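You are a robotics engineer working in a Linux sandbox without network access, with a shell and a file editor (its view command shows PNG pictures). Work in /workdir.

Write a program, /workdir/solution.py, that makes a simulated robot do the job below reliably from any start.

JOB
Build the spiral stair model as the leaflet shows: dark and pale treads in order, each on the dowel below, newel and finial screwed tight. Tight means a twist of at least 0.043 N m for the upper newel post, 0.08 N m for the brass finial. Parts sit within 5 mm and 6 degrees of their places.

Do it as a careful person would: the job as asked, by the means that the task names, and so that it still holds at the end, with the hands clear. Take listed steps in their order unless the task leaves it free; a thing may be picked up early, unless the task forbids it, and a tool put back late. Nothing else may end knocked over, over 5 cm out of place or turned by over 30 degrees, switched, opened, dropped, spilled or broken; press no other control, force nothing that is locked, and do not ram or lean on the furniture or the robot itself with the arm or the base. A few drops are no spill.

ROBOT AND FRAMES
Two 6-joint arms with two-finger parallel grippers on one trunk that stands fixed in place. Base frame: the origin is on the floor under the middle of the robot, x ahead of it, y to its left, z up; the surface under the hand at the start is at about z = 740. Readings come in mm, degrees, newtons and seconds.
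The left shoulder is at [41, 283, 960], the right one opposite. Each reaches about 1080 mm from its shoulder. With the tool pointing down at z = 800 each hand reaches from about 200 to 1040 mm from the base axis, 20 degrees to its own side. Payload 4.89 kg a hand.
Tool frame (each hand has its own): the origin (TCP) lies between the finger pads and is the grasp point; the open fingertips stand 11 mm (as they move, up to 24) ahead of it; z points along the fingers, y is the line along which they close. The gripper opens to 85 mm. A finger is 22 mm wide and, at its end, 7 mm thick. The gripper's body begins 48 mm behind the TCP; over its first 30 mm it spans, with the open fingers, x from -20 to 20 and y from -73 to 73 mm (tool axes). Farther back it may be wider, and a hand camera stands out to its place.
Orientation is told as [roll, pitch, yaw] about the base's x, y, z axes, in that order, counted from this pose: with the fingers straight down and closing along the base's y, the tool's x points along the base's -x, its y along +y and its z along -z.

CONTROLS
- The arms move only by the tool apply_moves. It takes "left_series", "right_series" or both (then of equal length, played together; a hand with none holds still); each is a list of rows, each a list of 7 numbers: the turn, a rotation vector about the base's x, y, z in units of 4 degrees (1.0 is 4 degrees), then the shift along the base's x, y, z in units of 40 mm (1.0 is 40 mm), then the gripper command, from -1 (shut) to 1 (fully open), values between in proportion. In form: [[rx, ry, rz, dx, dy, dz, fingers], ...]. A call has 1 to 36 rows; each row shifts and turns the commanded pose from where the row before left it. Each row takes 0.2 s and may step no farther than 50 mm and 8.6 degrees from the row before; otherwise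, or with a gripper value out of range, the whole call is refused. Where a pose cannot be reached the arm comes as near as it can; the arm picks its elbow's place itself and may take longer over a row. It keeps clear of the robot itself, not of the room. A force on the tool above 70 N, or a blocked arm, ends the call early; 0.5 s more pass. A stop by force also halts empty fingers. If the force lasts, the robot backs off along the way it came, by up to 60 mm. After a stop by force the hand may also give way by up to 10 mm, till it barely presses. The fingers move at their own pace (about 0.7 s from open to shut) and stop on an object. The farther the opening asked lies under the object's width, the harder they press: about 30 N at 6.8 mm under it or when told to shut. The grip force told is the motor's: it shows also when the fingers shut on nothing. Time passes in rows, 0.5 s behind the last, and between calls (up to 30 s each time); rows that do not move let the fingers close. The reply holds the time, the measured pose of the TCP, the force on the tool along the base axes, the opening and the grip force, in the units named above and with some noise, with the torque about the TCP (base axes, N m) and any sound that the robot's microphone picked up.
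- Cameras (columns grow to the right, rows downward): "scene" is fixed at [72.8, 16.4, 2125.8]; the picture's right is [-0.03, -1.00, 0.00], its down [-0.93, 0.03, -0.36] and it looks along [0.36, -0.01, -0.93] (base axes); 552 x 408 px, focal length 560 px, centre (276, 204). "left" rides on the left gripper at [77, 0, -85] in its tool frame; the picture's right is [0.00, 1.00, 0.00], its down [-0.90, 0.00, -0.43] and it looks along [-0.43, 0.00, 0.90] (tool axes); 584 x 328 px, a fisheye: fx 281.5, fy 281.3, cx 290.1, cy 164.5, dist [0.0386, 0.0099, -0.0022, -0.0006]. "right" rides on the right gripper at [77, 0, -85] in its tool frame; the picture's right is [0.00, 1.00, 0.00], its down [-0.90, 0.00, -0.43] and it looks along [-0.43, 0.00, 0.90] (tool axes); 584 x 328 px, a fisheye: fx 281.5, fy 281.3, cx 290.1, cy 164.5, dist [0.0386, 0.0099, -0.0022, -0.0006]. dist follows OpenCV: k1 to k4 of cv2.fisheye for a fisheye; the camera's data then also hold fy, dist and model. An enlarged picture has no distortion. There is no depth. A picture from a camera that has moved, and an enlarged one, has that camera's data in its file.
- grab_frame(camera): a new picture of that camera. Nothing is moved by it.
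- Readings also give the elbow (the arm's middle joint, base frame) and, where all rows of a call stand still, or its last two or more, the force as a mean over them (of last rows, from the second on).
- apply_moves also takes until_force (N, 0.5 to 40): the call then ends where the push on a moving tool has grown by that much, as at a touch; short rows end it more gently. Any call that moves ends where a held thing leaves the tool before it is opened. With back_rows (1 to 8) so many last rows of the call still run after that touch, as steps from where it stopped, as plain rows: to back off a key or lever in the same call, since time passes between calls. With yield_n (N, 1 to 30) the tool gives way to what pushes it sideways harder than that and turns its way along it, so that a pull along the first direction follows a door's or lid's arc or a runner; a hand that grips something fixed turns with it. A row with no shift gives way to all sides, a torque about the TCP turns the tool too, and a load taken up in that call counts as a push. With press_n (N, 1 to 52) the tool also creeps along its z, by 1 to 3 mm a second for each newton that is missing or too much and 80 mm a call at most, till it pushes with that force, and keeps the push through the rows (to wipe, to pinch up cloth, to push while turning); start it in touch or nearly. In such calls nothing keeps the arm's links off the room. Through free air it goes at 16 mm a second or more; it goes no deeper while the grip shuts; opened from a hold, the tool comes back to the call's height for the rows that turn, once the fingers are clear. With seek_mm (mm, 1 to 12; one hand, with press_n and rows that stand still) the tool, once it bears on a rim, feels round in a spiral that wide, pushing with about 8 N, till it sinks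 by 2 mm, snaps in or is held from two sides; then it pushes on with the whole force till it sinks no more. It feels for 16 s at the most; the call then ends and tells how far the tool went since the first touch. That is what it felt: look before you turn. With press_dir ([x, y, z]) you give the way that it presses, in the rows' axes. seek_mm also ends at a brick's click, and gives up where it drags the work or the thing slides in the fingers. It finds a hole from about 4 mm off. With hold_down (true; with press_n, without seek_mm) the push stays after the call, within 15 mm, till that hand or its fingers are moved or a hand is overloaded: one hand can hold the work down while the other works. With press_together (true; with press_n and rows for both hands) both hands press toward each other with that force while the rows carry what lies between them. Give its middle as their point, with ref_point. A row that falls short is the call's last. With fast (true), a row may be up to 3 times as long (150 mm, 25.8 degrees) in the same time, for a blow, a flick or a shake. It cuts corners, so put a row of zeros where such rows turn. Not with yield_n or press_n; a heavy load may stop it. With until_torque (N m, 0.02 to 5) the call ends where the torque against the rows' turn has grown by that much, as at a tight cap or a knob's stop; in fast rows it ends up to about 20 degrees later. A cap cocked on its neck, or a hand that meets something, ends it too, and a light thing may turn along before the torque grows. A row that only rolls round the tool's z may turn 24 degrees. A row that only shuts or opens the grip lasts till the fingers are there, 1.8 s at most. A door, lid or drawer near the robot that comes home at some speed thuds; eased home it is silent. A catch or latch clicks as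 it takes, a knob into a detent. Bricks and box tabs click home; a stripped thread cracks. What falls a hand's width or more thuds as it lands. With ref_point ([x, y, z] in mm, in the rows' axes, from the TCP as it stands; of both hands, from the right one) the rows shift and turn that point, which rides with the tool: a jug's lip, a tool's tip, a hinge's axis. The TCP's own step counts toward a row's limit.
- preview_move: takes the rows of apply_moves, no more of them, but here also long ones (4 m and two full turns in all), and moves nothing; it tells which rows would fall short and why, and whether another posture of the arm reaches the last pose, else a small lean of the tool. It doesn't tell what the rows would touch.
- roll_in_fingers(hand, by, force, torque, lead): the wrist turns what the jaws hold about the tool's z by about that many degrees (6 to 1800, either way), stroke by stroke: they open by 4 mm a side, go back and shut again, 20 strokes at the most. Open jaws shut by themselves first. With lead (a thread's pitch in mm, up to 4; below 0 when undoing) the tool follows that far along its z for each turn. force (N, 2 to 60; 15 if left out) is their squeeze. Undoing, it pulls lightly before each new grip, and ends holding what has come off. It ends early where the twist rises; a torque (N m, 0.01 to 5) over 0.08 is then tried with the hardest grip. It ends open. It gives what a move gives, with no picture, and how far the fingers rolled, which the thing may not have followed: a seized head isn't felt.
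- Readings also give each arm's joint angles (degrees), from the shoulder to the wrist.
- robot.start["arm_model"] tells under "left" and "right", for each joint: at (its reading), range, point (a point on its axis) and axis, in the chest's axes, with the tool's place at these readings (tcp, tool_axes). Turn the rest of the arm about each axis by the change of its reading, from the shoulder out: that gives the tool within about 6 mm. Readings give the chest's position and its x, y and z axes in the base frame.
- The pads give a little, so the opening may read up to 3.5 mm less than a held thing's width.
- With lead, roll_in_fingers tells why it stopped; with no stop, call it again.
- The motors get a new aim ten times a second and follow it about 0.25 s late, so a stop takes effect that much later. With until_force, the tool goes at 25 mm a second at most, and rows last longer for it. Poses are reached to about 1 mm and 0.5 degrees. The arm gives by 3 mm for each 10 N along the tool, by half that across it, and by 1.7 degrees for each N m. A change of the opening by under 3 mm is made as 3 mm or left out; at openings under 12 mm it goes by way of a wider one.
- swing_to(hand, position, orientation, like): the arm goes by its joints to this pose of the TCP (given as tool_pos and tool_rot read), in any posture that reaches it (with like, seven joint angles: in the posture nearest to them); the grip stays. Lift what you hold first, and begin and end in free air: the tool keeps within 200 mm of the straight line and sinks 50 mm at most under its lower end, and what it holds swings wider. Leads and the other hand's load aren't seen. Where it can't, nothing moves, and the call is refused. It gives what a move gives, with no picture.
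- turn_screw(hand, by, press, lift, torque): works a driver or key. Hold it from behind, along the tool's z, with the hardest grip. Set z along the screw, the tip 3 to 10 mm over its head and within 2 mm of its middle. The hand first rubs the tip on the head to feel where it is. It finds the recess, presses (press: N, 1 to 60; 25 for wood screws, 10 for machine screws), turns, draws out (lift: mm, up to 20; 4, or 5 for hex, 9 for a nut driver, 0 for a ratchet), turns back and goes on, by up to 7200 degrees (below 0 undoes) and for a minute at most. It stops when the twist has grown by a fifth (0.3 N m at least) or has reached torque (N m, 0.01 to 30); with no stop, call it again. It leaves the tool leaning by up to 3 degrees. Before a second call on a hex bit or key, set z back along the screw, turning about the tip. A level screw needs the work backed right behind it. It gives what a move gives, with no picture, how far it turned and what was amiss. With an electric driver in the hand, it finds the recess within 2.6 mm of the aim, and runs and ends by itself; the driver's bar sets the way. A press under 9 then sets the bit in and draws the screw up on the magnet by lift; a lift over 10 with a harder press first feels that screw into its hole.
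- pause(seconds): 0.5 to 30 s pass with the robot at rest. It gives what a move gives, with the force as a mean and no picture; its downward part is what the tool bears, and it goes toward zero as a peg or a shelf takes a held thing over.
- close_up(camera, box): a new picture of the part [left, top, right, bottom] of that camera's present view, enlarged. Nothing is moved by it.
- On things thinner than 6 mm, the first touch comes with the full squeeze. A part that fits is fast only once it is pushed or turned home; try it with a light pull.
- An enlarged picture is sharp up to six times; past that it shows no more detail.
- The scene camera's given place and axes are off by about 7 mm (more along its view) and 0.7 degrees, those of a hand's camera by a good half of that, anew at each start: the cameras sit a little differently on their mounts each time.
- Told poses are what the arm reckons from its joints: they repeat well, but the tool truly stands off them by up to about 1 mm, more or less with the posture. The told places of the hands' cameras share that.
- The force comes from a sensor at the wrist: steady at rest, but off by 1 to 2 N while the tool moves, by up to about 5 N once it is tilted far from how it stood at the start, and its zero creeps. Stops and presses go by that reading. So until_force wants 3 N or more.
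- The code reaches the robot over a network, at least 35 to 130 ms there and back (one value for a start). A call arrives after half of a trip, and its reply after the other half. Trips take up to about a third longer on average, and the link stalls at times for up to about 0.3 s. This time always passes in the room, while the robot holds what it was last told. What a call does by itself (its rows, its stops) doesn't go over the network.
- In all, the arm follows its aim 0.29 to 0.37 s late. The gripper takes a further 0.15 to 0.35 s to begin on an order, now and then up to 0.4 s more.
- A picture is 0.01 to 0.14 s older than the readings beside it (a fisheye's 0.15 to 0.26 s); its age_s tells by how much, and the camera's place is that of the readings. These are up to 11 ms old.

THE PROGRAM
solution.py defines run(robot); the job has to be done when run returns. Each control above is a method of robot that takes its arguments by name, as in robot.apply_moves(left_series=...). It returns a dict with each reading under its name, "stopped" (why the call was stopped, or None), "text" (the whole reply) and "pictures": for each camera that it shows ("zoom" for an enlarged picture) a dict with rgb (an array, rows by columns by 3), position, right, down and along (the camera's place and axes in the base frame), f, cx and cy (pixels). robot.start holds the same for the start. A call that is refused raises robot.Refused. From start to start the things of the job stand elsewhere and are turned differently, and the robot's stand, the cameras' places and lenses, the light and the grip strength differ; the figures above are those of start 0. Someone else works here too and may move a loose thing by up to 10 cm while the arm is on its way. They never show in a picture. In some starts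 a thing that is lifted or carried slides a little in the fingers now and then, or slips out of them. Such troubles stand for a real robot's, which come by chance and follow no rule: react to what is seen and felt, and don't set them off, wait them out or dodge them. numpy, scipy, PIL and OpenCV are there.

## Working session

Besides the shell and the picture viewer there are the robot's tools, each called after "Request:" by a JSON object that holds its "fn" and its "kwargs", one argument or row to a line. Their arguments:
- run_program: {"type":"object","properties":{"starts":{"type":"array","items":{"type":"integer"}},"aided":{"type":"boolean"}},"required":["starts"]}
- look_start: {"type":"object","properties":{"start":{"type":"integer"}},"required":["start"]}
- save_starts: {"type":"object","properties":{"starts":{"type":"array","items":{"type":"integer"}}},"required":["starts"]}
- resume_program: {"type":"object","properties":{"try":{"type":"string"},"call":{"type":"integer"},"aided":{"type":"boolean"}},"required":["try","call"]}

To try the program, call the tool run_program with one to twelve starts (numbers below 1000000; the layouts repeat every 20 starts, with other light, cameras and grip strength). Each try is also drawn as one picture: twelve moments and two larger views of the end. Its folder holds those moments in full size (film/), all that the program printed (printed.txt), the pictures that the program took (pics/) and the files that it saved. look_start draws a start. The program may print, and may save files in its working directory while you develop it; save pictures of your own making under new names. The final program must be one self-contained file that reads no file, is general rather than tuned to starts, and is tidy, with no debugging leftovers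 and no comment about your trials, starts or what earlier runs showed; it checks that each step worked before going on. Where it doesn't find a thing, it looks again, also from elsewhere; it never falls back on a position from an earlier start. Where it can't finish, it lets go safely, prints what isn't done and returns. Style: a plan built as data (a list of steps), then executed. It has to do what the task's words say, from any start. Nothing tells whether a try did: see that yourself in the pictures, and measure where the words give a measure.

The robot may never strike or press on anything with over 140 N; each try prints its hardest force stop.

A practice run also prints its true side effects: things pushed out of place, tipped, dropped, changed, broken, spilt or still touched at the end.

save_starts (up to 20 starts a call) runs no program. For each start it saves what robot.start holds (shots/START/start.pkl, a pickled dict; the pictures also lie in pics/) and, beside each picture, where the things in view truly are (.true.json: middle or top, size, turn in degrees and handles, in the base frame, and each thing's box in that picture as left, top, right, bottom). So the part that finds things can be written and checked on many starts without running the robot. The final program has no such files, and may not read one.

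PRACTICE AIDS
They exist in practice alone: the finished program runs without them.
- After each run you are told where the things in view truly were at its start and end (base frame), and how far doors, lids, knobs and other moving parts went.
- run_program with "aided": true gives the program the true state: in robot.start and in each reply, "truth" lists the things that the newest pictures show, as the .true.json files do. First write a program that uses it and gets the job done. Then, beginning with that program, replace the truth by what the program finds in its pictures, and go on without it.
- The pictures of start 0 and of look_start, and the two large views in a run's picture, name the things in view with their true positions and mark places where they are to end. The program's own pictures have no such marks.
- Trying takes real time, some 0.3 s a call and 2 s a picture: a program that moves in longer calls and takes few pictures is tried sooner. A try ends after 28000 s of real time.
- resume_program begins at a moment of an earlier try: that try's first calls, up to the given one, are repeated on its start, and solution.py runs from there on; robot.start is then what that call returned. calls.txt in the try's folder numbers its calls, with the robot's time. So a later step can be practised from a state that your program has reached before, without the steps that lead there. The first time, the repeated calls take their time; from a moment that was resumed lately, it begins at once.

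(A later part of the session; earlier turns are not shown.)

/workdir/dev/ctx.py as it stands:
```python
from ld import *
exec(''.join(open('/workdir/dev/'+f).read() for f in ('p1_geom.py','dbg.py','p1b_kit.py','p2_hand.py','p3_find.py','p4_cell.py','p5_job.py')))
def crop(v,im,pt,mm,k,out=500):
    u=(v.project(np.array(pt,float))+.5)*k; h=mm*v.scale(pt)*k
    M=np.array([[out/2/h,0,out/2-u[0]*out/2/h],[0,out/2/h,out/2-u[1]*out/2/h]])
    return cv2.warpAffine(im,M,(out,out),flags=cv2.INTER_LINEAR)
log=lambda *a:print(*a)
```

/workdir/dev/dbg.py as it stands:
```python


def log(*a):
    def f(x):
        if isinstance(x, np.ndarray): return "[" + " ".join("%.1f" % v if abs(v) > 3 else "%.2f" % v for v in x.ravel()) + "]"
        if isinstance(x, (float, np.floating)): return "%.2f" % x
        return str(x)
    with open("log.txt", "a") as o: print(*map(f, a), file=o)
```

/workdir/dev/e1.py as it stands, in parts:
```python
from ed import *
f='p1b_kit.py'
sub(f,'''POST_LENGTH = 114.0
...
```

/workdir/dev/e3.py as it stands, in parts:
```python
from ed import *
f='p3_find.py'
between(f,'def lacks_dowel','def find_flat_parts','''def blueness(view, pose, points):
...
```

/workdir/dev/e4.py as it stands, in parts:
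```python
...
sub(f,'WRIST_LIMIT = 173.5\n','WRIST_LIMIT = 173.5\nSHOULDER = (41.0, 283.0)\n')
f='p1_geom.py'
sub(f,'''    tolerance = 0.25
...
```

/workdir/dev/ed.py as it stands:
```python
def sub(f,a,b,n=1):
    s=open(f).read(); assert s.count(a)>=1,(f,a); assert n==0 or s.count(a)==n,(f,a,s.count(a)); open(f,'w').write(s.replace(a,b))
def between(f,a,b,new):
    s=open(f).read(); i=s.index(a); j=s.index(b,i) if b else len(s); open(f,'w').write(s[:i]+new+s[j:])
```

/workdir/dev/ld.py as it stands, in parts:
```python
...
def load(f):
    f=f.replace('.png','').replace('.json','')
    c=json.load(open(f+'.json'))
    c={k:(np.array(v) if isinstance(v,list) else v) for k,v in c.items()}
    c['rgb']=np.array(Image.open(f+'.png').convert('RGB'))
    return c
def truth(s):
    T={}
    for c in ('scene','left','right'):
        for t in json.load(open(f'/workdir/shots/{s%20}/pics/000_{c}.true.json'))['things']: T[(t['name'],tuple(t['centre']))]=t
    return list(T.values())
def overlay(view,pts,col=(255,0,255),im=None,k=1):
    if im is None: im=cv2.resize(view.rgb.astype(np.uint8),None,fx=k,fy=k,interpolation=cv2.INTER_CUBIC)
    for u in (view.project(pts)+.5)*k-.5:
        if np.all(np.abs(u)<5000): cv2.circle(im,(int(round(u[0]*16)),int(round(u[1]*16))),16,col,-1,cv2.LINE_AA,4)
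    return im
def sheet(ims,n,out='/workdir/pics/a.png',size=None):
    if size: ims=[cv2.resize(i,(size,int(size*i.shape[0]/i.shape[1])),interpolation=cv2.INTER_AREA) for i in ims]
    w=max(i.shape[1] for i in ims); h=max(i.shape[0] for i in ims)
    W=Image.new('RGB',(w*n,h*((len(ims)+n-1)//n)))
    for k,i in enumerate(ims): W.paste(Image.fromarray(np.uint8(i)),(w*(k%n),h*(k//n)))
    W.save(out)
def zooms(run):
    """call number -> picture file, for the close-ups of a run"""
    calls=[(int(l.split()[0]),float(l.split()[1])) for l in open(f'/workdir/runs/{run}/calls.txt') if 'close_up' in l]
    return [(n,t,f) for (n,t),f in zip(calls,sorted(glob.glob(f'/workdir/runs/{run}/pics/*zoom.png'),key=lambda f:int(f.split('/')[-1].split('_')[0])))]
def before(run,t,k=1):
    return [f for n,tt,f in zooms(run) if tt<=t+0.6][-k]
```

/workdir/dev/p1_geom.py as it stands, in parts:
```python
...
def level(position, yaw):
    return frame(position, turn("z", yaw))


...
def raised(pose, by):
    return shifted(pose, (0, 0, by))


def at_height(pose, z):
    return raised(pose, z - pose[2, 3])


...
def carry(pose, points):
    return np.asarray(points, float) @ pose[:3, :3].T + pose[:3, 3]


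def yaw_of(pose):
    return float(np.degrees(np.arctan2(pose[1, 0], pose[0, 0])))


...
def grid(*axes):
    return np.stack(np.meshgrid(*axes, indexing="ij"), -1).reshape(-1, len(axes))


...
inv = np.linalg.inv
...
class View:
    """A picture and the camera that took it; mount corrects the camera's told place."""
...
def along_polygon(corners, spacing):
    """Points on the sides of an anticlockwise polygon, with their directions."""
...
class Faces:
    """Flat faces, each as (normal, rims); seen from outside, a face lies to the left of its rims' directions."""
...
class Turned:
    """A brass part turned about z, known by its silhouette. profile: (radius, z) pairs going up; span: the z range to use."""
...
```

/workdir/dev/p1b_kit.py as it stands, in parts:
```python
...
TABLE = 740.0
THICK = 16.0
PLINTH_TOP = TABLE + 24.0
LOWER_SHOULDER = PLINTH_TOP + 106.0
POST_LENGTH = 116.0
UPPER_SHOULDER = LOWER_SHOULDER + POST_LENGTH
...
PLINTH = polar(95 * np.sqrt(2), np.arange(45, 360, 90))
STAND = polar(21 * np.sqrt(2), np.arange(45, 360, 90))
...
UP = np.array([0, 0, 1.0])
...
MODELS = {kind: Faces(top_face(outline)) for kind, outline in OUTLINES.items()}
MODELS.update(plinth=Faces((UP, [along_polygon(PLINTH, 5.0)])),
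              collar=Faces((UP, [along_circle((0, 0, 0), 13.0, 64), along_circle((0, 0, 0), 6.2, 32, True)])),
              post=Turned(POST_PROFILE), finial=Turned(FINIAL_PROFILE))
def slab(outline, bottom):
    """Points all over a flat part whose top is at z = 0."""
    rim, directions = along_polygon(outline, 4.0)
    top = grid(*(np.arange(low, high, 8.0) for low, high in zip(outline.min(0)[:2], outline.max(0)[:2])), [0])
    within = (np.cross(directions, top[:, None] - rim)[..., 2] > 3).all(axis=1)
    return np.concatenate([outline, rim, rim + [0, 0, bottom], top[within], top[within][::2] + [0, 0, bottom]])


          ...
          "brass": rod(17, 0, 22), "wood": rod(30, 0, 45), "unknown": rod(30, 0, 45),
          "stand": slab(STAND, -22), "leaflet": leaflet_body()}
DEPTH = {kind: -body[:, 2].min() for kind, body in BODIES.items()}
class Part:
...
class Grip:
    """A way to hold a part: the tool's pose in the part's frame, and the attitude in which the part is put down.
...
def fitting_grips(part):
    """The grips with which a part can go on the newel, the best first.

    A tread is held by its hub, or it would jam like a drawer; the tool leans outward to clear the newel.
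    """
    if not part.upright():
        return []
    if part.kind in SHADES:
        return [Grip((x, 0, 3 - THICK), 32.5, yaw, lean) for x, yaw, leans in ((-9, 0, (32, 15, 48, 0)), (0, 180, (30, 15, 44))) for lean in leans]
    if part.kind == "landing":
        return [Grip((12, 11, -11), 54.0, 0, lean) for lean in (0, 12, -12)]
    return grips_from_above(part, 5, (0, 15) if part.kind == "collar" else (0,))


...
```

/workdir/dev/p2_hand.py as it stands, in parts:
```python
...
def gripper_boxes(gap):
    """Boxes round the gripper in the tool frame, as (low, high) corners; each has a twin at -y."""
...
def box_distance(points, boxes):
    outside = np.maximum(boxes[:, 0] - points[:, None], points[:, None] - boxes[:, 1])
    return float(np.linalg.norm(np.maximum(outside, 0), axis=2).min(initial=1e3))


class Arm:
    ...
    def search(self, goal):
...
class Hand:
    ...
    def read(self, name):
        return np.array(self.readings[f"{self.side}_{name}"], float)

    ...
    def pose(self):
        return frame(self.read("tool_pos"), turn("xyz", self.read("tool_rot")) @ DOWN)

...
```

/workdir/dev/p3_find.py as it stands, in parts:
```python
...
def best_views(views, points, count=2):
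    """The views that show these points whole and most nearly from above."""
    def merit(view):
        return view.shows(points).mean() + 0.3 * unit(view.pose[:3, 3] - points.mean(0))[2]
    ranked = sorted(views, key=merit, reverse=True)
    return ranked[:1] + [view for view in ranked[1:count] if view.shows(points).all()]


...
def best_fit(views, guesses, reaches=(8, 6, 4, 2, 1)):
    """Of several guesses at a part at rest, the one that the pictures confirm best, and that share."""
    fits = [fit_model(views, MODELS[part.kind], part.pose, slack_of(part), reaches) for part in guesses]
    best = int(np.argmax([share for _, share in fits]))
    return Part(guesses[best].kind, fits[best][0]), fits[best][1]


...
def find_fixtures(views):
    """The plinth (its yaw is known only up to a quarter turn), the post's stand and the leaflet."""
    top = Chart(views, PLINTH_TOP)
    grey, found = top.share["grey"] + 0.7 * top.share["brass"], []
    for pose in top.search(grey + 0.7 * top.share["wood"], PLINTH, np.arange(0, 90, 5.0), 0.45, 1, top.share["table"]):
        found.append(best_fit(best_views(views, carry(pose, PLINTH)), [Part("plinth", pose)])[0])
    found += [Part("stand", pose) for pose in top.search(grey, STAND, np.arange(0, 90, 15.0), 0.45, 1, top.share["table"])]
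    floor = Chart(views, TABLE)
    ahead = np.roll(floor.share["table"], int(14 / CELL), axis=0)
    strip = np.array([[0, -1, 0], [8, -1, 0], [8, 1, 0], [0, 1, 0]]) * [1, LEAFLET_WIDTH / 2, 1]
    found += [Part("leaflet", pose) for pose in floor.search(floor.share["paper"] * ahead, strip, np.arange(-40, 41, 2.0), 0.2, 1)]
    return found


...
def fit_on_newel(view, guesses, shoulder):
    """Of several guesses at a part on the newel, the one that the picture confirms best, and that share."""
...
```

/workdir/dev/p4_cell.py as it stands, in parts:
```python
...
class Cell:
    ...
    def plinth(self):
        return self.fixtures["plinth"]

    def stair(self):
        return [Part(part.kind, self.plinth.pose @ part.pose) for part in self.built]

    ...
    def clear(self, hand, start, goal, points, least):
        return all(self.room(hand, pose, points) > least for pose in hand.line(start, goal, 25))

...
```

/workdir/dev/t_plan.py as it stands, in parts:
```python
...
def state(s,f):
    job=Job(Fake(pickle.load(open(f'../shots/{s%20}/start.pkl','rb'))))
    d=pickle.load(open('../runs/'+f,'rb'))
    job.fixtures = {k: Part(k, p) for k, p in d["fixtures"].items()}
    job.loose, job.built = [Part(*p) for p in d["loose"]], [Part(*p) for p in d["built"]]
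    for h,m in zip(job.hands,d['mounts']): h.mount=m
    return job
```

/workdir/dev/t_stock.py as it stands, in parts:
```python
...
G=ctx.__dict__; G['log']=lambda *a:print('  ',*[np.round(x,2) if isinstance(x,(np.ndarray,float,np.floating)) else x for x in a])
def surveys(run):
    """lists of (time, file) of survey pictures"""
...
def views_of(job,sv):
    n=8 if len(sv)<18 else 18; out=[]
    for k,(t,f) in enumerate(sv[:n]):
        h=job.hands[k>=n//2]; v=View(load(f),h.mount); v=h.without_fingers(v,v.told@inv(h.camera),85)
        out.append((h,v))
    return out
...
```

```bash
cd /workdir/dev; cat /tmp/a.txt /tmp/b.txt; for s in 102 103; do grep "==\|placed" ../runs/020_start$s/log.txt | tail -5; done; cat > t6.py <<'E'
from t_plan import *
import ctx; G=ctx.__dict__; G['log']=lambda *a:None
import re
pos=[];neg=[]
for s in (126,127,128,129,133):
    run=f'022_start{s}'; job=state(s,f'{run}/'+sorted(glob.glob(f'../runs/{run}/state?.pkl'))[-1].split('/')[-1])
    log=open(f'../runs/{run}/calls.txt').read().splitlines()
    last=max(int(l.split()[0]) for l in log if 'roll_in' in l)
    f=[f for c,t,f in zooms(run) if c>last][0]
    v=View(load(f),job.hands[1].mount); seat=level((*job.plinth.pose[:2,3],UPPER_SHOULDER),0); pos.append((v,seat))
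for s in (102,103):
    run=f'020_start{s}'; job=state(s,f'{run}/state15.pkl')
    t=float(re.search(r'== state 15 t ([\d.]+)',open(f'../runs/{run}/log.txt').read())[1])
    f=before(run,t); print(f)
    for h in job.hands: neg.append((View(load(f),h.mount),level((*job.plinth.pose[:2,3],UPPER_SHOULDER),0)))
sheet([v.rgb for v,_ in neg[::2]],2)
def c0(colour):
    blue = (colour[..., 2] + 3) / (colour[..., 1] + 8)
    return 0.4 * (blue[:, 4:] - blue[:, :-4]) * (blue[:, :-4] < 0.62)
def mk(th):
  def c1(colour):
    blue = (colour[..., 2] + 3) / (colour[..., 1] + 8)
    return 0.4 * (blue[:, 4:] - blue[:, :-4]) * (np.minimum.accumulate(blue,axis=1)[:, :-4] < th)
  return c1
def mk2(th,k):
  def c1(colour):
    blue = (colour[..., 2] + 3) / (colour[..., 1] + 8)
    step=np.linalg.norm(colour[:,4:]-colour[:,:-4],axis=2)/(np.linalg.norm(colour[:,:-4],axis=2)+20)
    return 0.4 * (blue[:, 4:] - blue[:, :-4]) * (blue[:, :-4] < 0.62)+k*step*(np.minimum.accumulate(blue,axis=1)[:, :-4] < th)
  return c1
for name,c in dict(c0=c0,a62=mk(.62),a75=mk(.75),a85=mk(.85),b=mk2(.75,.15),b2=mk2(.85,.15),b3=mk2(.85,.3)).items():
    Turned.cue=staticmethod(c)
    f=lambda v,seat,ups:fit_on_newel(v,[Part('finial',raised(seat,u)) for u in ups],UPPER_SHOULDER)
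    print(name,[(round(f(v,s,[0])[1],2),(f(v,s,[0])[0].pose-s)[2,3].round(1)) for v,s in pos],[round(f(v,s,[0,5,10])[1],2) for v,s in neg])
E
python3 t6.py
```

```text
0 | l32 l32 r32 l32 l32 r32 r0 r44m(-20,42) l32 r0> l32 l32 r32(-20,-42) r48 l0 r0 r60> r0 19
1 | r32 l32 l32 r32 r32 l32 r0 r48 r32 r32 r32 l32 l15 l0 r0 l60> r0 14
2 | r32 r32 l32 l32 l32 l32 r0 r48 r32 r32(-20,42) l0> l32 r15 [no pale part is to be had] l0 r0 r0> r60> r0 22
3 | r32 r30m(-20,42) l32 r32 l32 l15 r0 r48 r32 r44m(-20,53) l32 l32 l32 l12 r0 r-30> r0 18
4 | l32 l32 r32 l32 r15 r32 r0 r48 l32(-20,-42) r32 r32 l32 r32 l0 r0 r0> r60> r0 19
5 | r32 l32 l32 l32 r32 r32 r0 r48 l30m(-20,42) l32 l32 r15 r32 l0 r0(-20,42) r60> r0 18
6 | r32 l32 l30m(-20,42) l32 l32 r32 r0 r48(-42,22) r30m(-20,42) r30m(-20,42) l30m(-20,42) l32 r15(-20,-42) l0 r0 r60> r0 18
10 | r32 r32 l32 l32 r32 l32(0,60) r0 r48 r32 l32 l32 l32 r0> l32 l0 r0 r60> r0 16
11 | r30m(-20,42) l30m(-20,42) r32 l32 l32 r32 r0 r48 r32(-20,42) r30m(-20,42) l32 l32 l32 l0 r0 r60> r0 16
12 | r32 r30m(-20,42) l32 r32 r32 r32 r0 r44m(-20,53) r32 l30m(-20,42) l32 l32 r32 l0 r0 r0> l60> l0 16
13 | l32 l32 r32 l32 r32 r32 r0 r48 l30m(-20,42) r32 r30m(-20,42) l32 r32 l0 r0(-20,42) r60> r0 15
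14 | r32 l30m(-20,-42) l32 r32 l32 l32 r0 r48(-42,22) r30m(-20,42) r30m(-20,42) l30m(-20,42) l32 l30> l32 l0> r0 r0 r60> r0 21
15 | r32 l32 l32 r15m(-20,42) r0 l15 r0 l48 r32 l32 l32 r32 r32 l0 r0 r-30> r0 15
16 l-15> | l32 l32 r32 r32 l32 l32 r0 r48 l32 r32 r32 r32 l0> r15(-20,42) l0(-20,-42) r0 r60> r0 18
17 | r32 l32 r30m(-20,42) l15 l32 l32 r0 r44m(-20,42) r32(-20,42) l32 r32(0,-60) r15 l32 l0 r0 r-30> r0 15
== state 13 t 1283.80 call 602
placed [1.09 -0.41 -3.1] -0.29 0.92 0.72
== state 14 t 1334.50 call 627
placed [-0.05 -0.98 -0.99] 0.00 1.00 0.99
== state 15 t 1386.40 call 655
== state 13 t 1578.40 call 749
placed [0.86 0.28 -0.21] 0.48 0.48 0.58
== state 14 t 1622.90 call 771
placed [3.1 0.64 0.16] 0.00 0.90 1.00
== state 15 t 1952.90 call 989
/workdir/runs/020_start102/pics/714_zoom.png
/workdir/runs/020_start103/pics/1054_zoom.png
c0 [(0.49, np.float64(0.1)), (0.54, np.float64(0.0)), (0.39, np.float64(0.7)), (0.55, np.float64(-0.3)), (0.53, np.float64(-0.3))] [0.0, 0.0, 0.0, 0.27]
a62 [(0.52, np.float64(0.1)), (0.59, np.float64(0.1)), (0.42, np.float64(1.0)), (0.59, np.float64(-0.2)), (0.59, np.float64(-0.2))] [0.0, 0.0, 0.0, 0.27]
a75 [(0.74, np.float64(0.3)), (0.74, np.float64(-0.0)), (0.6, np.float64(0.8)), (0.73, np.float64(-0.5)), (0.63, np.float64(-0.2))] [0.0, 0.19, 0.0, 0.27]
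a85 [(0.74, np.float64(0.3)), (0.74, np.float64(-0.0)), (0.65, np.float64(0.6)), (0.73, np.float64(-0.5)), (0.63, np.float64(-0.2))] [0.0, 0.19, 0.0, 0.27]
b [(0.73, np.float64(0.1)), (0.63, np.float64(0.0)), (0.53, np.float64(0.9)), (0.66, np.float64(-0.2)), (0.68, np.float64(-0.2))] [0.19, 0.44, 0.0, 0.27]
b2 [(0.76, np.float64(0.1)), (0.63, np.float64(0.0)), (0.56, np.float64(1.0)), (0.66, np.float64(-0.2)), (0.68, np.float64(-0.2))] [0.19, 0.44, 0.0, 0.27]
b3 [(0.88, np.float64(0.3)), (0.82, np.float64(-0.1)), (0.82, np.float64(0.9)), (0.72, np.float64(-0.3)), (0.76, np.float64(-0.4))] [0.22, 0.42, 0.0, 0.28]
```

View /workdir/pics/a.png

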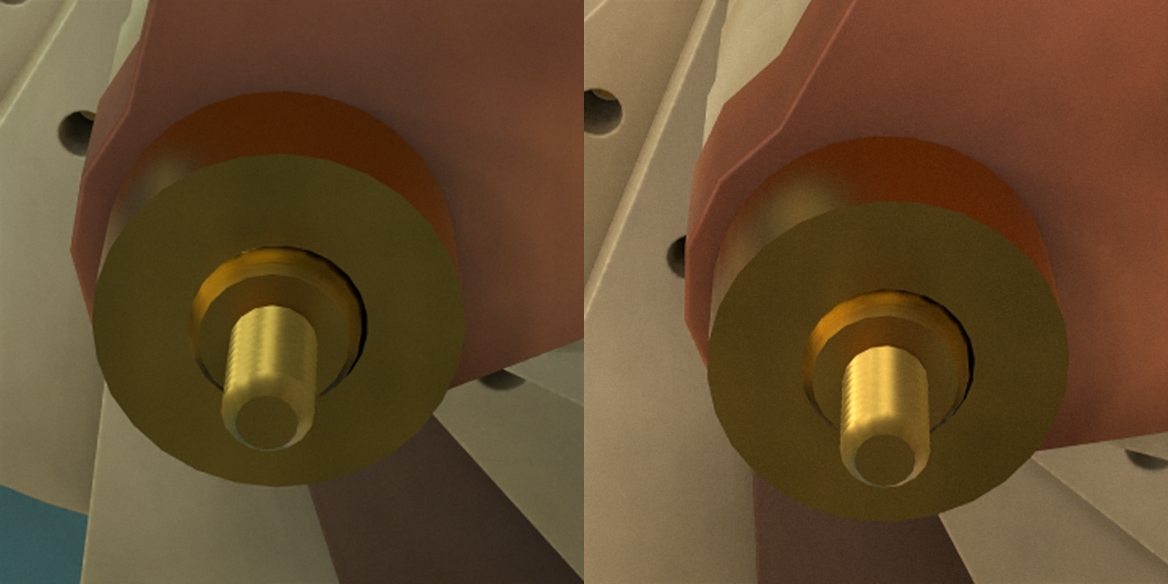

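```bash
cd /workdir/dev; cat t_fake.py; cat t_dbg2.py; cat /tmp/fk4.txt | grep "\["
```

```text
from t_plan import *
import ctx, os
G=ctx.__dict__; G['log']=lambda *a:None
OUT=[]
def play(s,poses,**o):
    for p in poses[::3]+poses[-1:]:
        if not s.arm.reaches(p,-1.2): OUT.append('UNREACH'); break
    p=poses[-1]; r=s.readings
    r[s.side+'_tool_pos']=p[:3,3]; r[s.side+'_tool_rot']=Rotation.from_matrix(p[:3,:3]@DOWN).as_euler('xyz',degrees=True)
    r[s.side+'_mean force']=np.zeros(3); r['stopped']=None; r['time']=r.get('time',0)+0.2*len(poses)+.6
    r[s.side+'_finger_gap']=s.opening if s.opening>0 else s.want
Hand.play=play
def zoom(s,points,margin=1.15):
    v=copy(s.lens); v.pose=s.pose@s.camera
    return v.without(carry(s.pose,gripper_corners(np.maximum(gripper_boxes(s.gap)[:4],[-99,-99,-62]))))
Hand.zoom=zoom
def roll(s,**o): s.readings['fingers rolled']=0; return 'twist'
Hand.roll=roll
Cell.inspect=lambda s,h,p:None
G['fit_near']=lambda v,p,*a:(p,1.0)
LAST={}
def fih(v,p,h): LAST['held']=p; return p,1.0
G['fit_in_hand']=fih
def fn(v,pose):
    h=LAST['held']; b=h.body()
    sh=v.without([b]).shows(carry(pose,rod(6,0,STUD))).mean()
    if sh<0.95: OUT.append('HIDDEN%.1f'%sh)
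    return np.zeros(3),1.0
G["fit_newel"]=lambda v,p,s:fn(v,p)
G['fit_on_newel']=lambda v,g,s:(g[0],1.0)
pick0=Cell.pick
sp0=Job.sighting_pose
def sp(s,h,k,g,seat,pts):
    r=sp0(s,h,k,g,seat,pts)
    if h.held and r is not None:
        o=(turn("z",-yaw_of(r))@(r-seat@g.pose)[:3,3]).round()
        if abs(o[1])>1: OUT[-1]+="(%d,%d)"%tuple(o[:2])
    return r
Job.sighting_pose=sp
def pick(s,h,p,g):
    h.want=g.width; OUT.append(h.side[0]+str(g.name[2])+('m' if g.name[1]==180 and p.kind in SHADES and g.name[0]==0 else '')); pick0(s,h,p,g)
Cell.pick=pick
put0=Cell.put_down
def put(s,h,p): OUT[-1]+='>'; put0(s,h,p)
Cell.put_down=put
def setup(s,seed):
    rng=np.random.default_rng(seed*100+s); job=scene(s); job.ready=True
    f=f'../runs/020_start{100+s}/state1.pkl'
    if os.path.exists(f):
        d=pickle.load(open(f,'rb'))
        if 'leaflet' in d['fixtures']: job.fixtures['leaflet']=Part('leaflet',d['fixtures']['leaflet'])
    def free(p,m=8):
        pts=job.obstacles(p)[:,:2]; b=p.body()[::3,:2]
        return min(np.linalg.norm(pts-q,axis=1).min() for q in b)>m and (p.kind=='plinth' or job.floor_at(p.middle()[:2])==TABLE)
    while 1:
        p=resting('finial',rng.uniform([430,-420],[900,-50]),rng.uniform(0,360),LYING)
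        if free(p,25): job.loose.append(p); break
    if seed:
        for p in [job.plinth]+[job.loose[i] for i in rng.permutation(len(job.loose))[:4]]:
            old=p.pose
            for _ in range(30):
                if p.kind=='post': break
                p.pose=shifted(old,polar(rng.uniform(30,100),rng.uniform(0,360)))@level((0,0,0),rng.uniform(-20,20)*(p.kind!='finial'))
                if free(p): break
                p.pose=old
    for h in job.hands: h.move(at_height(h.pose,LOOKOUT))
    return job
if __name__=='__main__':
  seed=int(sys.argv[1])
  for s in map(int,sys.argv[2:]):
    job=setup(s,seed); OUT.clear(); t0=time.time(); job.make_way(); OUT.append("|")
    for action,kind in PLAN:
        try: getattr(job,action)(kind)
        except Trouble as t:
            OUT.append(f'[{t}]')
            for h in job.hands: h.held=None; h.opening=85; h.move(at_height(h.pose,LOOKOUT))
            job.feared=[]; job.count_in(Part(kind,job.seats(kind)[0]))
        if len(job.built) in (3,9,15):
            try: job.measure_plinth()
            except Trouble as t: OUT.append(f'[mp {t}]')
    job.finish()
    print(s,' '.join(OUT),round(time.time()-t0),flush=True)
from t_fake import *
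job=setup(int(sys.argv[2]),int(sys.argv[1]))
try:
    for action,kind in PLAN: getattr(job,action)(kind)
except Trouble as t:
    print(t,len(job.built),'plinth',job.plinth.pose[:2,3],yaw_of(job.plinth.pose),'stand',job.fixtures['stand'].pose[:2,3])
    for p in job.loose:
      if p.kind==kind:
        pts=job.obstacles(p); print(p.pose[:3,3].round(),p.pose[:3,2].round(2),yaw_of(p.pose))
        for g in moving_grips(p)[:8]:
            print(' ',g.name,[[(h.arm.reaches(backed(p.pose@g.pose,r),4),round(h.clearance(backed(p.pose@g.pose,r),pts,g.opening))) for r in (0,45)] for h in job.hands])
    p=resting(kind,(0,0),0)
    for g in fitting_grips(p)[:8]:
        seat=job.seats(kind)[0]; pts=job.obstacles(); lift=job.shoulder()+STUD+DEPTH[kind]-seat[2,3]
        print('seat',g.name,[(job.can_hold(h,seat,g,pts,(0,lift/2,lift)),job.sighting_pose(h,kind,g,seat,pts) is not None) for h in job.hands])
```

```bash
cd /workdir/dev; cat /tmp/a.txt /tmp/b.txt | grep "\[\|UNRE\|HID"; cat /tmp/a.txt /tmp/b.txt | wc -l; OMP_NUM_THREADS=1 python3 t_dbg2.py 4 2
```

```text
2 | r32 r32 l32 l32 l32 l32 r0 r48 r32 r32(-20,42) l0> l32 r15 [no pale part is to be had] l0 r0 r0> r60> r0 22
7 | r32 r32 r30m(-20,42) r15(-20,42) r0 r0 r0 r44m(-20,53) l32 r32(-20,-42) l32 r32 r32 [no landing part is to be had] r0(-20,42) r60> r0(-20,42) 24
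19
no pale part is to be had 12 plinth [519.27723283 126.22847061] 177.01803648515633 stand [770. -50.]
[1015.   92.  756.] [0. 0. 1.] -113.2627664027944
  (40, 0, 0) [[(False, -1), (False, -1)], [(False, -1), (False, -1)]]
  (40, 180, 0) [[(False, -1), (False, -1)], [(False, -1), (False, -1)]]
  (40, 0, 15) [[(False, -1), (False, -1)], [(False, -1), (False, -1)]]
  (40, 180, 15) [[(False, -1), (False, -1)], [(False, -1), (False, -1)]]
  (40, 0, -15) [[(False, -1), (False, -1)], [(False, -1), (False, -1)]]
  (40, 180, -15) [[(False, -1), (False, -1)], [(False, -1), (False, -1)]]
  (40, 0, 30) [[(False, -1), (False, -1)], [(False, -1), (False, -1)]]
  (40, 180, 30) [[(False, -1), (False, -1)], [(False, -1), (False, -1)]]
seat (-9, 0, 32) [(True, True), (True, True)]
seat (-9, 0, 15) [(True, True), (True, True)]
seat (-9, 0, 48) [(True, True), (False, False)]
seat (-9, 0, 0) [(True, True), (True, True)]
seat (0, 180, 30) [(True, True), (True, True)]
seat (0, 180, 15) [(True, True), (True, True)]
seat (0, 180, 44) [(True, True), (True, True)]
```

```bash
cd /workdir/dev; OMP_NUM_THREADS=1 python3 t_dbg2.py 4 7; python3 - <<'E'
from ld import *
import numpy as np
for s in range(20):
    T=truth(s)
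    far=max(T,key=lambda t:min(np.hypot(t['centre'][0]-41,t['centre'][1]-y) for y in (283,-283)))
    print(s,far['name'],far['centre'],[ (t['centre'][:2],t['yaw']) for t in T if 'plinth' in t['name']][:1], [t['centre'][:2] for t in T if 'landing' in t['name']][:1])
E
```

```text
no landing part is to be had 13 plinth [814.20148561 -76.52576831] -88.3515019062044 stand [ 870. -250.]
[880.  49. 756.] [0. 0. 1.] 94.0
  (23, 0, 0) [[(np.True_, 0), (np.True_, 8)], [(False, -1), (False, -1)]]
  (23, 180, 0) [[(np.True_, 9), (np.True_, 11)], [(False, -1), (False, -1)]]
  (23, 0, 15) [[(np.True_, 0), (np.True_, 22)], [(False, -1), (False, -1)]]
  (23, 180, 15) [[(np.True_, -15), (np.True_, 1)], [(np.True_, -38), (np.True_, -8)]]
  (23, 0, -15) [[(np.True_, -15), (np.True_, 0)], [(np.True_, -38), (np.True_, -8)]]
  (23, 180, -15) [[(np.True_, 9), (np.True_, 38)], [(False, -1), (False, -1)]]
  (95, 0, 0) [[(np.True_, 9), (np.True_, 35)], [(False, -1), (False, -1)]]
  (95, 180, 0) [[(np.True_, 9), (np.True_, 54)], [(False, -1), (False, -1)]]
seat (12, 0, 0) [(False, False), (False, False)]
seat (12, 0, 12) [(False, False), (False, False)]
seat (12, 0, -12) [(False, False), (False, False)]
0 pale stair tread [918.0, -62.0, 751.0] [([652.0, 4.0], -88.0)] [[815.0, 114.0]]
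1 pale stair tread [865.0, -157.0, 751.0] [([609.0, -2.0], -97.0)] [[776.0, 81.0]]
2 pale stair tread [898.0, 65.0, 751.0] [([559.0, 102.0], -85.0)] [[746.0, 193.0]]
3 pale stair tread [857.0, -60.0, 751.0] [([607.0, -3.0], -92.0)] [[768.0, 138.0]]
4 pale stair tread [871.0, -253.0, 751.0] [([632.0, -61.0], -87.0)] [[822.0, 86.0]]
5 pale stair tread [897.0, -273.0, 751.0] [([657.0, -44.0], -89.0)] [[825.0, 178.0]]
6 pale stair tread [941.0, -119.0, 751.0] [([651.0, 101.0], -93.0)] [[797.0, 306.0]]
7 pale stair tread [1011.0, -449.0, 751.0] [([750.0, -108.0], 6.0)] [[866.0, 98.0]]
8 pale stair tread [851.0, -80.0, 751.0] [([552.0, 9.0], 177.0)] [[753.0, -16.0]]
9 brass collar [794.0, 46.0, 746.0] [([600.0, 9.0], -87.0)] [[762.0, 182.0]]
10 pale stair tread [911.0, -333.0, 751.0] [([582.0, -54.0], -95.0)] [[759.0, 99.0]]
11 brass collar [959.0, -240.0, 746.0] [([614.0, 59.0], -87.0)] [[764.0, 240.0]]
12 pale stair tread [923.0, -179.0, 751.0] [([622.0, -115.0], -90.0)] [[745.0, 91.0]]
13 pale stair tread [903.0, -331.0, 751.0] [([573.0, -3.0], 95.0)] [[777.0, 267.0]]
14 pale stair tread [849.0, 8.0, 751.0] [([681.0, 42.0], -95.0)] [[754.0, 245.0]]
15 pale stair tread [872.0, -216.0, 751.0] [([563.0, -62.0], -178.0)] [[744.0, 133.0]]
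16 pale stair tread [958.0, -47.0, 751.0] [([726.0, -85.0], 168.0)] [[849.0, 118.0]]
17 pale stair tread [927.0, -219.0, 751.0] [([636.0, 40.0], -78.0)] [[764.0, 240.0]]
18 pale stair tread [1003.0, -303.0, 751.0] [([705.0, -93.0], -87.0)] [[816.0, 108.0]]
19 pale stair tread [901.0, -135.0, 751.0] [([673.0, -39.0], -171.0)] [[709.0, 338.0]]
```

```bash
cd /workdir/dev; python3 - <<'E'
from ctx import *
rail=grid(np.linspace(34,117,30),np.linspace(28,41,5),np.linspace(33,46,5))
rail=np.r_[rail,grid([36,40],[32,37],np.linspace(0,33,12))]
for x in (12,8,4):
  for yaw in (0,180):
    out=[]
    for lean in (0,12,-12,25,-25):
        g=Grip((x,11,-11),54.0,yaw,lean); l=carry(inv(g.pose),rail); l[:,1]=abs(l[:,1])
        out.append((lean,round(box_distance(l,gripper_boxes(g.opening)),1),round(box_distance(l,gripper_boxes(54)),1),carry(g.pose,[0,0,-100]).round()[0]))
    print(x,yaw,out)
E
grep -h "^grip.*(12, 0\|^grip.*(23\|^grip.*(95" ../runs/0[12]*/log.txt | sort | uniq -c; python3 - <<'E'
from PIL import Image
import glob
fs=sorted(glob.glob('/workdir/runs/020_start102/film/*')); print(fs[-4:])
E
```

```text
12 0 [(0, 4.7, 4.0, np.float64(12.0)), (12, 2.5, 0.0, np.float64(37.0)), (-12, 13.8, 13.0, np.float64(-13.0)), (25, 1.3, 0.0, np.float64(63.0)), (-25, 16.5, 14.2, np.float64(-39.0))]
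12 180 [(0, 4.7, 4.0, np.float64(12.0)), (12, 13.8, 13.0, np.float64(-13.0)), (-12, 2.5, 0.0, np.float64(37.0)), (25, 16.5, 14.2, np.float64(-39.0)), (-25, 1.3, 0.0, np.float64(63.0))]
8 0 [(0, 8.4, 8.0, np.float64(8.0)), (12, 2.5, 0.0, np.float64(33.0)), (-12, 17.7, 17.0, np.float64(-17.0)), (25, 1.3, 0.0, np.float64(59.0)), (-25, 20.3, 18.1, np.float64(-43.0))]
8 180 [(0, 8.4, 8.0, np.float64(8.0)), (12, 17.7, 17.0, np.float64(-17.0)), (-12, 2.5, 0.0, np.float64(33.0)), (25, 20.3, 18.1, np.float64(-43.0)), (-25, 1.3, 0.0, np.float64(59.0))]
4 0 [(0, 12.3, 12.0, np.float64(4.0)), (12, 2.5, 0.0, np.float64(29.0)), (-12, 21.7, 20.9, np.float64(-21.0)), (25, 1.1, 0.0, np.float64(55.0)), (-25, 24.1, 22.1, np.float64(-47.0))]
4 180 [(0, 12.3, 12.0, np.float64(4.0)), (12, 21.7, 20.9, np.float64(-21.0)), (-12, 2.5, 0.0, np.float64(29.0)), (25, 24.1, 22.1, np.float64(-47.0)), (-25, 1.1, 0.0, np.float64(55.0))]
      3 grip left (12, 0, 0) 54.00
      1 grip left (12, 0, 0) 54.10
['/workdir/runs/020_start102/film/08_1005s.png', '/workdir/runs/020_start102/film/09_1175s.png', '/workdir/runs/020_start102/film/10_1451s.png', '/workdir/runs/020_start102/film/11_1658s.png']
```

```bash
cd /workdir/dev; cat > t7.py <<'E'
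from t_plan import *
import re
ims=[]
for s in (102,103):
    run=f'020_start{s}'; job=state(s,f'{run}/state14.pkl')
    t=float(re.search(r'== state 14 t ([\d.]+)',open(f'../runs/{run}/log.txt').read())[1])
    v=View(load(before(run,t)),job.hands[0].mount); p=job.stair()[-1]
    ims.append(overlay(v,carry(p.pose,np.r_[grid(np.linspace(34,117,20),[31,38],[42]),grid(np.linspace(0,115,20),[38],[0]),grid([38,113],[34.5],np.linspace(0,42,8))])))
    v=View(load(before(run,t,4)),job.hands[0].mount); ims.append(v.rgb)
sheet(ims,2)
E
python3 t7.py
```

```text
(no output)
```

View /workdir/pics/a.png

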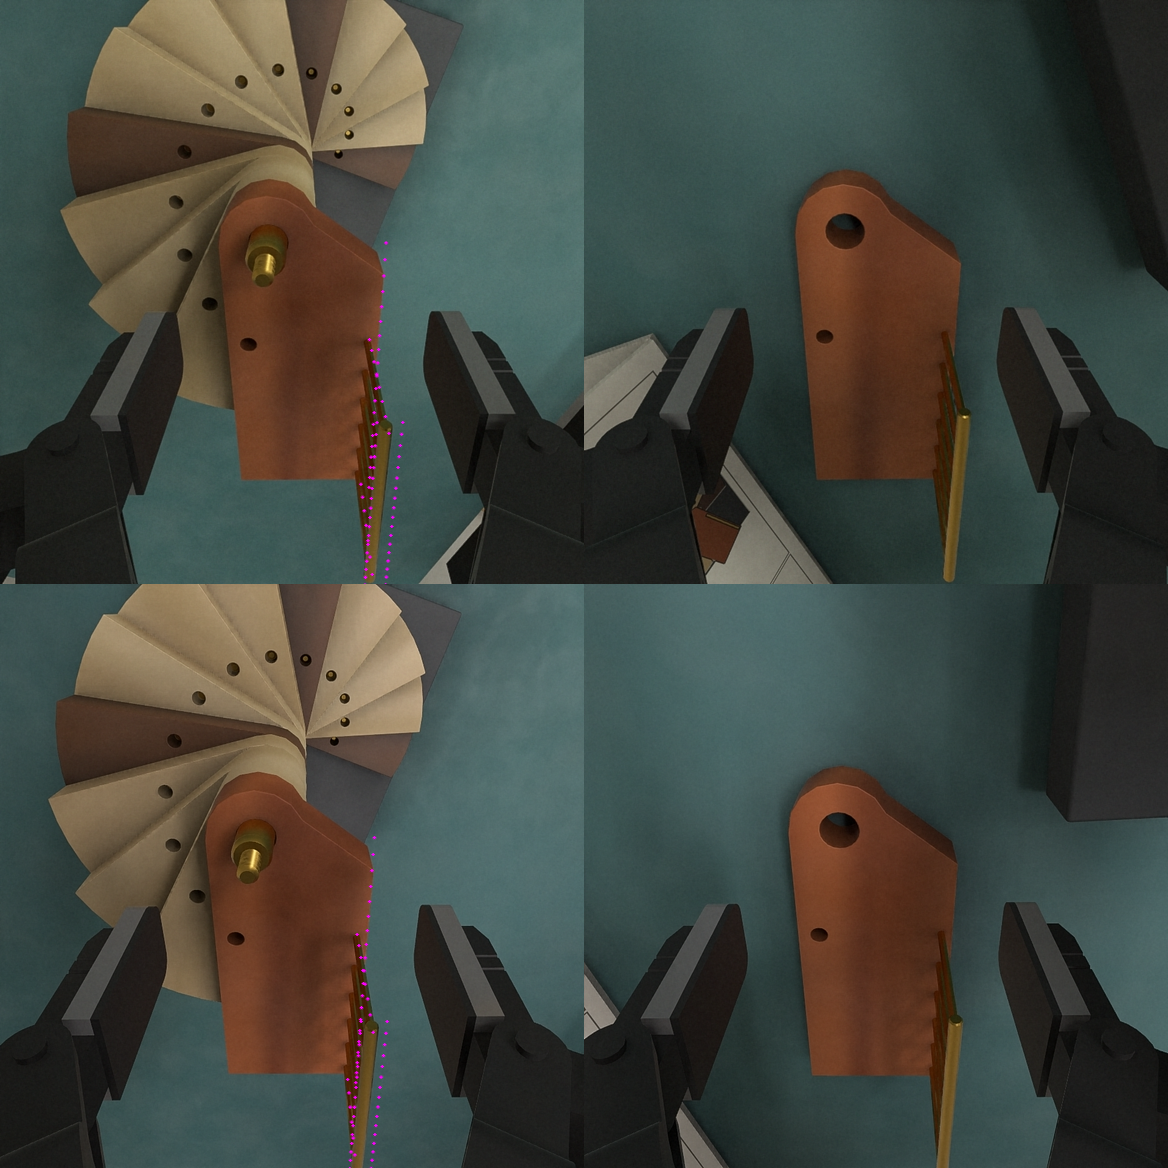

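```bash
cd /workdir/dev; cat t_stock.py; cat > e5.py <<'E'
from ed import *
sub('p1_geom.py', "(blue[:, :-4] < 0.62)", "(np.minimum.accumulate(blue, axis=1)[:, :-4] < 0.72)")
sub('p1b_kit.py', "[Grip((12, 11, -11), 54.0, 0, lean) for lean in (0, 12, -12)]", "[Grip((12, 11, -11), 54.0, yaw, lean) for yaw in (0, 180) for lean in (0, 12, -12, 22, -22)]")
sub('p1b_kit.py', "MODELS.update(plinth=Faces((UP, [along_polygon(PLINTH, 5.0)])),\n", "MODELS.update(plinth=Faces((UP, [along_polygon(PLINTH, 5.0)])), stand=Faces((UP, [along_polygon(STAND, 2.0)])),\n")
sub('p3_find.py', '''    found += [Part("stand", pose) for pose in top.search(grey, STAND, np.arange(0, 90, 15.0), 0.45, 1, top.share["table"])]
''', '''    for pose in top.search(grey, STAND, np.arange(0, 90, 10.0), 0.45, 1, top.share["table"]):
        found.append(best_fit(best_views(views, carry(pose, STAND)), [Part("stand", at_height(pose, STAND_TOP))], (5, 3, 2, 1))[0])
''')
sub('p1b_kit.py', "PLINTH_TOP = TABLE + 24.0\n", "PLINTH_TOP, STAND_TOP = TABLE + 24.0, TABLE + 22.0\n")
sub('p1b_kit.py', '"stand": slab(STAND, -22)', '"stand": slab(STAND, TABLE - STAND_TOP)')
E
python3 e5.py; grep -n "in MODELS\|MODELS\[" p*.py | cut -c1-170
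```

```text
from t_plan import *
import ctx
G=ctx.__dict__; G['log']=lambda *a:print('  ',*[np.round(x,2) if isinstance(x,(np.ndarray,float,np.floating)) else x for x in a])
def surveys(run):
    """lists of (time, file) of survey pictures"""
    out=[];last=-1e9
    lines={int(l.split()[0]):l for l in open(f'/workdir/runs/{run}/calls.txt') if l.split() and l.split()[0].isdigit()}
    z=zooms(run); cur=[]
    for n,t,f in z:
        c=json.load(open(f.replace('.png','.json')))
        wide=c['f']<450 and abs(c['position'][2]-1205)<25
        if wide and len(cur)<18: cur.append((t,f))
        else:
            if len(cur)>=8: out.append(cur)
            cur=[]
    return out
def views_of(job,sv):
    n=8 if len(sv)<18 else 18; out=[]
    for k,(t,f) in enumerate(sv[:n]):
        h=job.hands[k>=n//2]; v=View(load(f),h.mount); v=h.without_fingers(v,v.told@inv(h.camera),85)
        out.append((h,v))
    return out
if __name__=='__main__':
  for s in map(int,sys.argv[1:]):
    run=f'020_start{s}'; S=surveys(run); print(run,[(round(x[0][0]),len(x)) for x in S])
    states={int(l.split()[2]):float(l.split()[4]) for l in open(f'../runs/{run}/log.txt') if l.startswith('== state')}
    for sv in S[:1]+S[1:][-1:]:
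        k=max([k for k,t in states.items() if t<sv[0][0]],default=0)
        job=state(s,f'{run}/state{max(k,1)}.pkl')
        if k==0: job.built=[]
        t0=time.time(); print(' t',sv[0][0],'built',k); job.take_stock(views_of(job,sv)); print('   stand',job.fixtures['stand'].pose[:2,3],'missing',job.missing(OUTLINES),round(time.time()-t0,1),[(p.kind,p.pose[:2,3].round().tolist()) for p in job.loose if p.kind in('wood','brass')])
p3_find.py:110:    fits = [fit_model(views, MODELS[part.kind], part.pose, slack_of(part), reaches) for part in guesses]
p3_find.py:200:        pose, share = fit_model(views, model or MODELS[part.kind], shifted(part.pose, shift), slack, reaches)
p3_find.py:271:    model = Turned(POST_PROFILE, (-50, STUD)) if kind == "post" else MODELS[kind]
p4_cell.py:178:                    fits.append((view, match_edges(view, MODELS[part.kind], seen.pose, 0.5)[0]))
p5_job.py:99:        for part in [part for part in self.loose if part.kind in MODELS and part.kind != "post" and not part.astray()]:
```

```bash
cd /workdir/dev; cat > t8.py <<'E'
from t_stock import *
G['log']=lambda *a:None
bf=G['best_fit']; SHARE=[]
def bf2(v,g,*a):
    r=bf(v,g,*a)
    if g[0].kind=='stand': SHARE.append((g[0].pose,r[1]))
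    return r
G['best_fit']=bf2
for run in sorted(glob.glob('../runs/02[012]_*'))[int(sys.argv[1])::2]:
    run=run.split('/')[-1]; s=int(run.split('start')[1]); S=surveys(run); st=sorted(glob.glob(f'../runs/{run}/state*.pkl'))
    if not st or not S: continue
    job=state(s,run+'/'+st[0].split('/')[-1]); T=[t for t in truth(s) if 'post' in t['name']][0]
    for sv in S[:1]+S[1:][-1:]:
        SHARE.clear(); f={p.kind:p for p in find_fixtures([v for _,v in views_of(job,sv)])}
        if 'stand' not in f: print(run,'none'); continue
        p=f['stand'].pose; g,sh=SHARE[0]
        print(run,(g[:2,3]-T['centre'][:2]).round(1),round((yaw_of(g)-T['yaw']+45)%90-45),'->',(p[:2,3]-T['centre'][:2]).round(1),round((yaw_of(p)-T['yaw']+45)%90-45,1),round(sh,2))
E
export OMP_NUM_THREADS=1; (python3 t8.py 0 > /tmp/a.txt 2>&1 & python3 t8.py 1 > /tmp/b.txt 2>&1; wait); cat /tmp/a.txt /tmp/b.txt
```

```text
020_start100 [-2.  2.] 0 -> [0.1 1.6] -0.1 0.45
020_start100 [-4.  2.] 0 -> [-0.1  1.6] -0.2 0.48
020_start102 [-4.  4.] 0 -> [-2.3  2.3] -0.1 0.41
020_start102 [-4.  2.] 0 -> [-0.1  2.5] 0.1 0.51
020_start104 [-4. -2.] 10 -> [-0.3 -2.2] -0.2 0.46
020_start104 [-6.  0.] 0 -> [-8.2 -0.5] -0.7 0.44
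020_start106 [-6.  0.] 0 -> [-2.   0.1] -0.1 0.52
020_start106 [-6.  0.] 0 -> [-1.3  0. ] -0.1 0.48
020_start108 [-2.  0.] 0 -> [0.1 0.3] 0.4 0.51
020_start108 [-2.  2.] 0 -> [0.  2.3] 0.1 0.49
021_start110 [-6. -2.] 0 -> [-1.9  0.2] 0.1 0.51
021_start110 [-6.  0.] 0 -> [-0.7  1.2] -0.1 0.5
021_start112 [-2.  0.] 0 -> [-1.5  0.1] -0.9 0.46
021_start112 [-2. -2.] 0 -> [-1.4 -1.1] -0.1 0.5
021_start114 [-4.  2.] 0 -> [-4.2 -0.2] 0.4 0.3
021_start114 [-4.  2.] 0 -> [-5.   0.6] -0.3 0.31
021_start116 [-6.  2.] 0 -> [-5.1  0.8] -3.8 0.35
021_start116 [-4. -2.] 0 -> [-4.1 -0.5] 0.2 0.3
021_start118 [-4.  0.] 0 -> [-5.9 -0.4] 0.2 0.31
021_start118 [-2.  0.] 0 -> [-0.2 -0.2] 0.0 0.4
021_start124 [-4.  2.] 0 -> [-3.9  2.4] -0.1 0.27
021_start124 [-4.  2.] 0 -> [-0.1  2.3] -0.1 0.49
022_start126 [-4.  2.] 0 -> [0.4 2. ] 0.4 0.54
022_start128 [-2. -2.] 0 -> [-0.4 -1.9] -0.8 0.56
022_start128 [-4.  0.] 0 -> [-0.5 -0.6] -0.0 0.49
022_start130 [-2.  0.] 0 -> [-0.4 -0.1] -0.1 0.52
022_start130 [-4. -2.] 0 -> [ 1.5 -0. ] -0.0 0.5
022_start132 [-6.  2.] 0 -> [-1.8  2.5] -0.1 0.47
022_start132 [-6.  4.] 0 -> [-1.9  2.4] 0.0 0.49
022_start134 [-2.  4.] 0 -> [-1.7  2.2] -0.0 0.41
022_start134 [-2.  4.] 0 -> [-1.6  2.3] -0.0 0.39
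022_start136 [-8.  0.] 0 -> [-8.   0.7] -0.1 0.32
022_start136 [-8.  0.] 0 -> [-7.3  0.6] -0.1 0.3
020_start103 [-2.  0.] 0 -> [-1.  -0.9] -0.2 0.44
020_start103 [-4.  0.] 0 -> [-1.1  0.4] -0.1 0.49
020_start105 [-4. -2.] 0 -> [-1.8 -1.1] -0.6 0.54
020_start105 [-6.  4.] 0 -> [-6.6  1.1] -0.3 0.36
020_start107 [-4.  2.] 0 -> [-0.4  1.3] 0.5 0.55
020_start107 [-6.  4.] 0 -> [-8.5  2.9] -1.3 0.47
020_start109 [-4. -4.] 0 -> [-1.9 -2. ] 0.1 0.51
020_start109 [-6.  0.] 0 -> [-2.  -0.3] -0.0 0.49
021_start111 [-4.  0.] 10 -> [-1.7 -0.3] -0.1 0.56
021_start111 [-4.  0.] 10 -> [-1.7 -0.3] -0.2 0.54
021_start113 [-4. -2.] 0 -> [-2.5 -1.1] -0.0 0.51
021_start113 [-4. -2.] 0 -> [-2.6 -1.2] -0.1 0.5
021_start115 [-4. -2.] 0 -> [-4.9 -1.4] 0.2 0.4
021_start115 [-4. -2.] 0 -> [-4.8 -1.1] 0.2 0.29
021_start117 [-2.  2.] 0 -> [-0.1 -0.1] 0.2 0.51
021_start117 [-2.  4.] 0 -> [0.5 0.5] -0.1 0.49
021_start119 [0. 0.] 0 -> [-0.1  1.6] 0.1 0.51
021_start119 [0. 0.] 0 -> [-0.1  1.6] -0.0 0.52
021_start125 [-4. -2.] 0 -> [-1.6 -1.3] -0.1 0.51
021_start125 [-4. -2.] 0 -> [-0.3 -1.1] -0.2 0.58
022_start127 [-4.  0.] 0 -> [0.8 0.7] 0.1 0.49
022_start129 [-4.  0.] 0 -> [-2.3 -0.2] 0.2 0.49
022_start131 [-4.  2.] 10 -> [-2.2  1.4] 3.8 0.48
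022_start131 [-6.  2.] 10 -> [-2.   0.4] 3.7 0.52
022_start133 [-4. -2.] 0 -> [-0.9  0.4] -0.1 0.54
022_start133 [-2. -2.] 0 -> [-0.9  0.9] 0.2 0.5
022_start135 [-4.  0.] 0 -> [-4.3  0.2] 0.1 0.28
022_start135 [-4.  0.] 0 -> [-7.1  0.3] 0.2 0.28
022_start137 [-4.  2.] 0 -> [-5.4  1.3] 0.1 0.31
022_start137 [-4.  2.] 0 -> [-0.2  0.8] -0.1 0.52
```

```bash
cd /workdir/dev; cat > t9.py <<'E'
from t_stock import *
G['log']=lambda *a:None
ims=[]
for run in ('022_start136','021_start114','022_start126'):
    s=int(run.split('start')[1]); S=surveys(run); st=sorted(glob.glob(f'../runs/{run}/state*.pkl'))
    job=state(s,run+'/'+st[0].split('/')[-1]); T=[t for t in truth(s) if 'post' in t['name']][0]
    pose=level((*T['centre'][:2],STAND_TOP),T['yaw'])
    for v in best_views([v for _,v in views_of(job,S[0])],carry(pose,STAND),3):
        im=overlay(v,np.r_[carry(pose,STAND),carry(pose,STAND-22*UP)],k=4)
        ims.append(crop(v,im,pose[:3,3],55,4,400))
sheet(ims,3)
E
python3 t9.py
```

```text
(no output)
```

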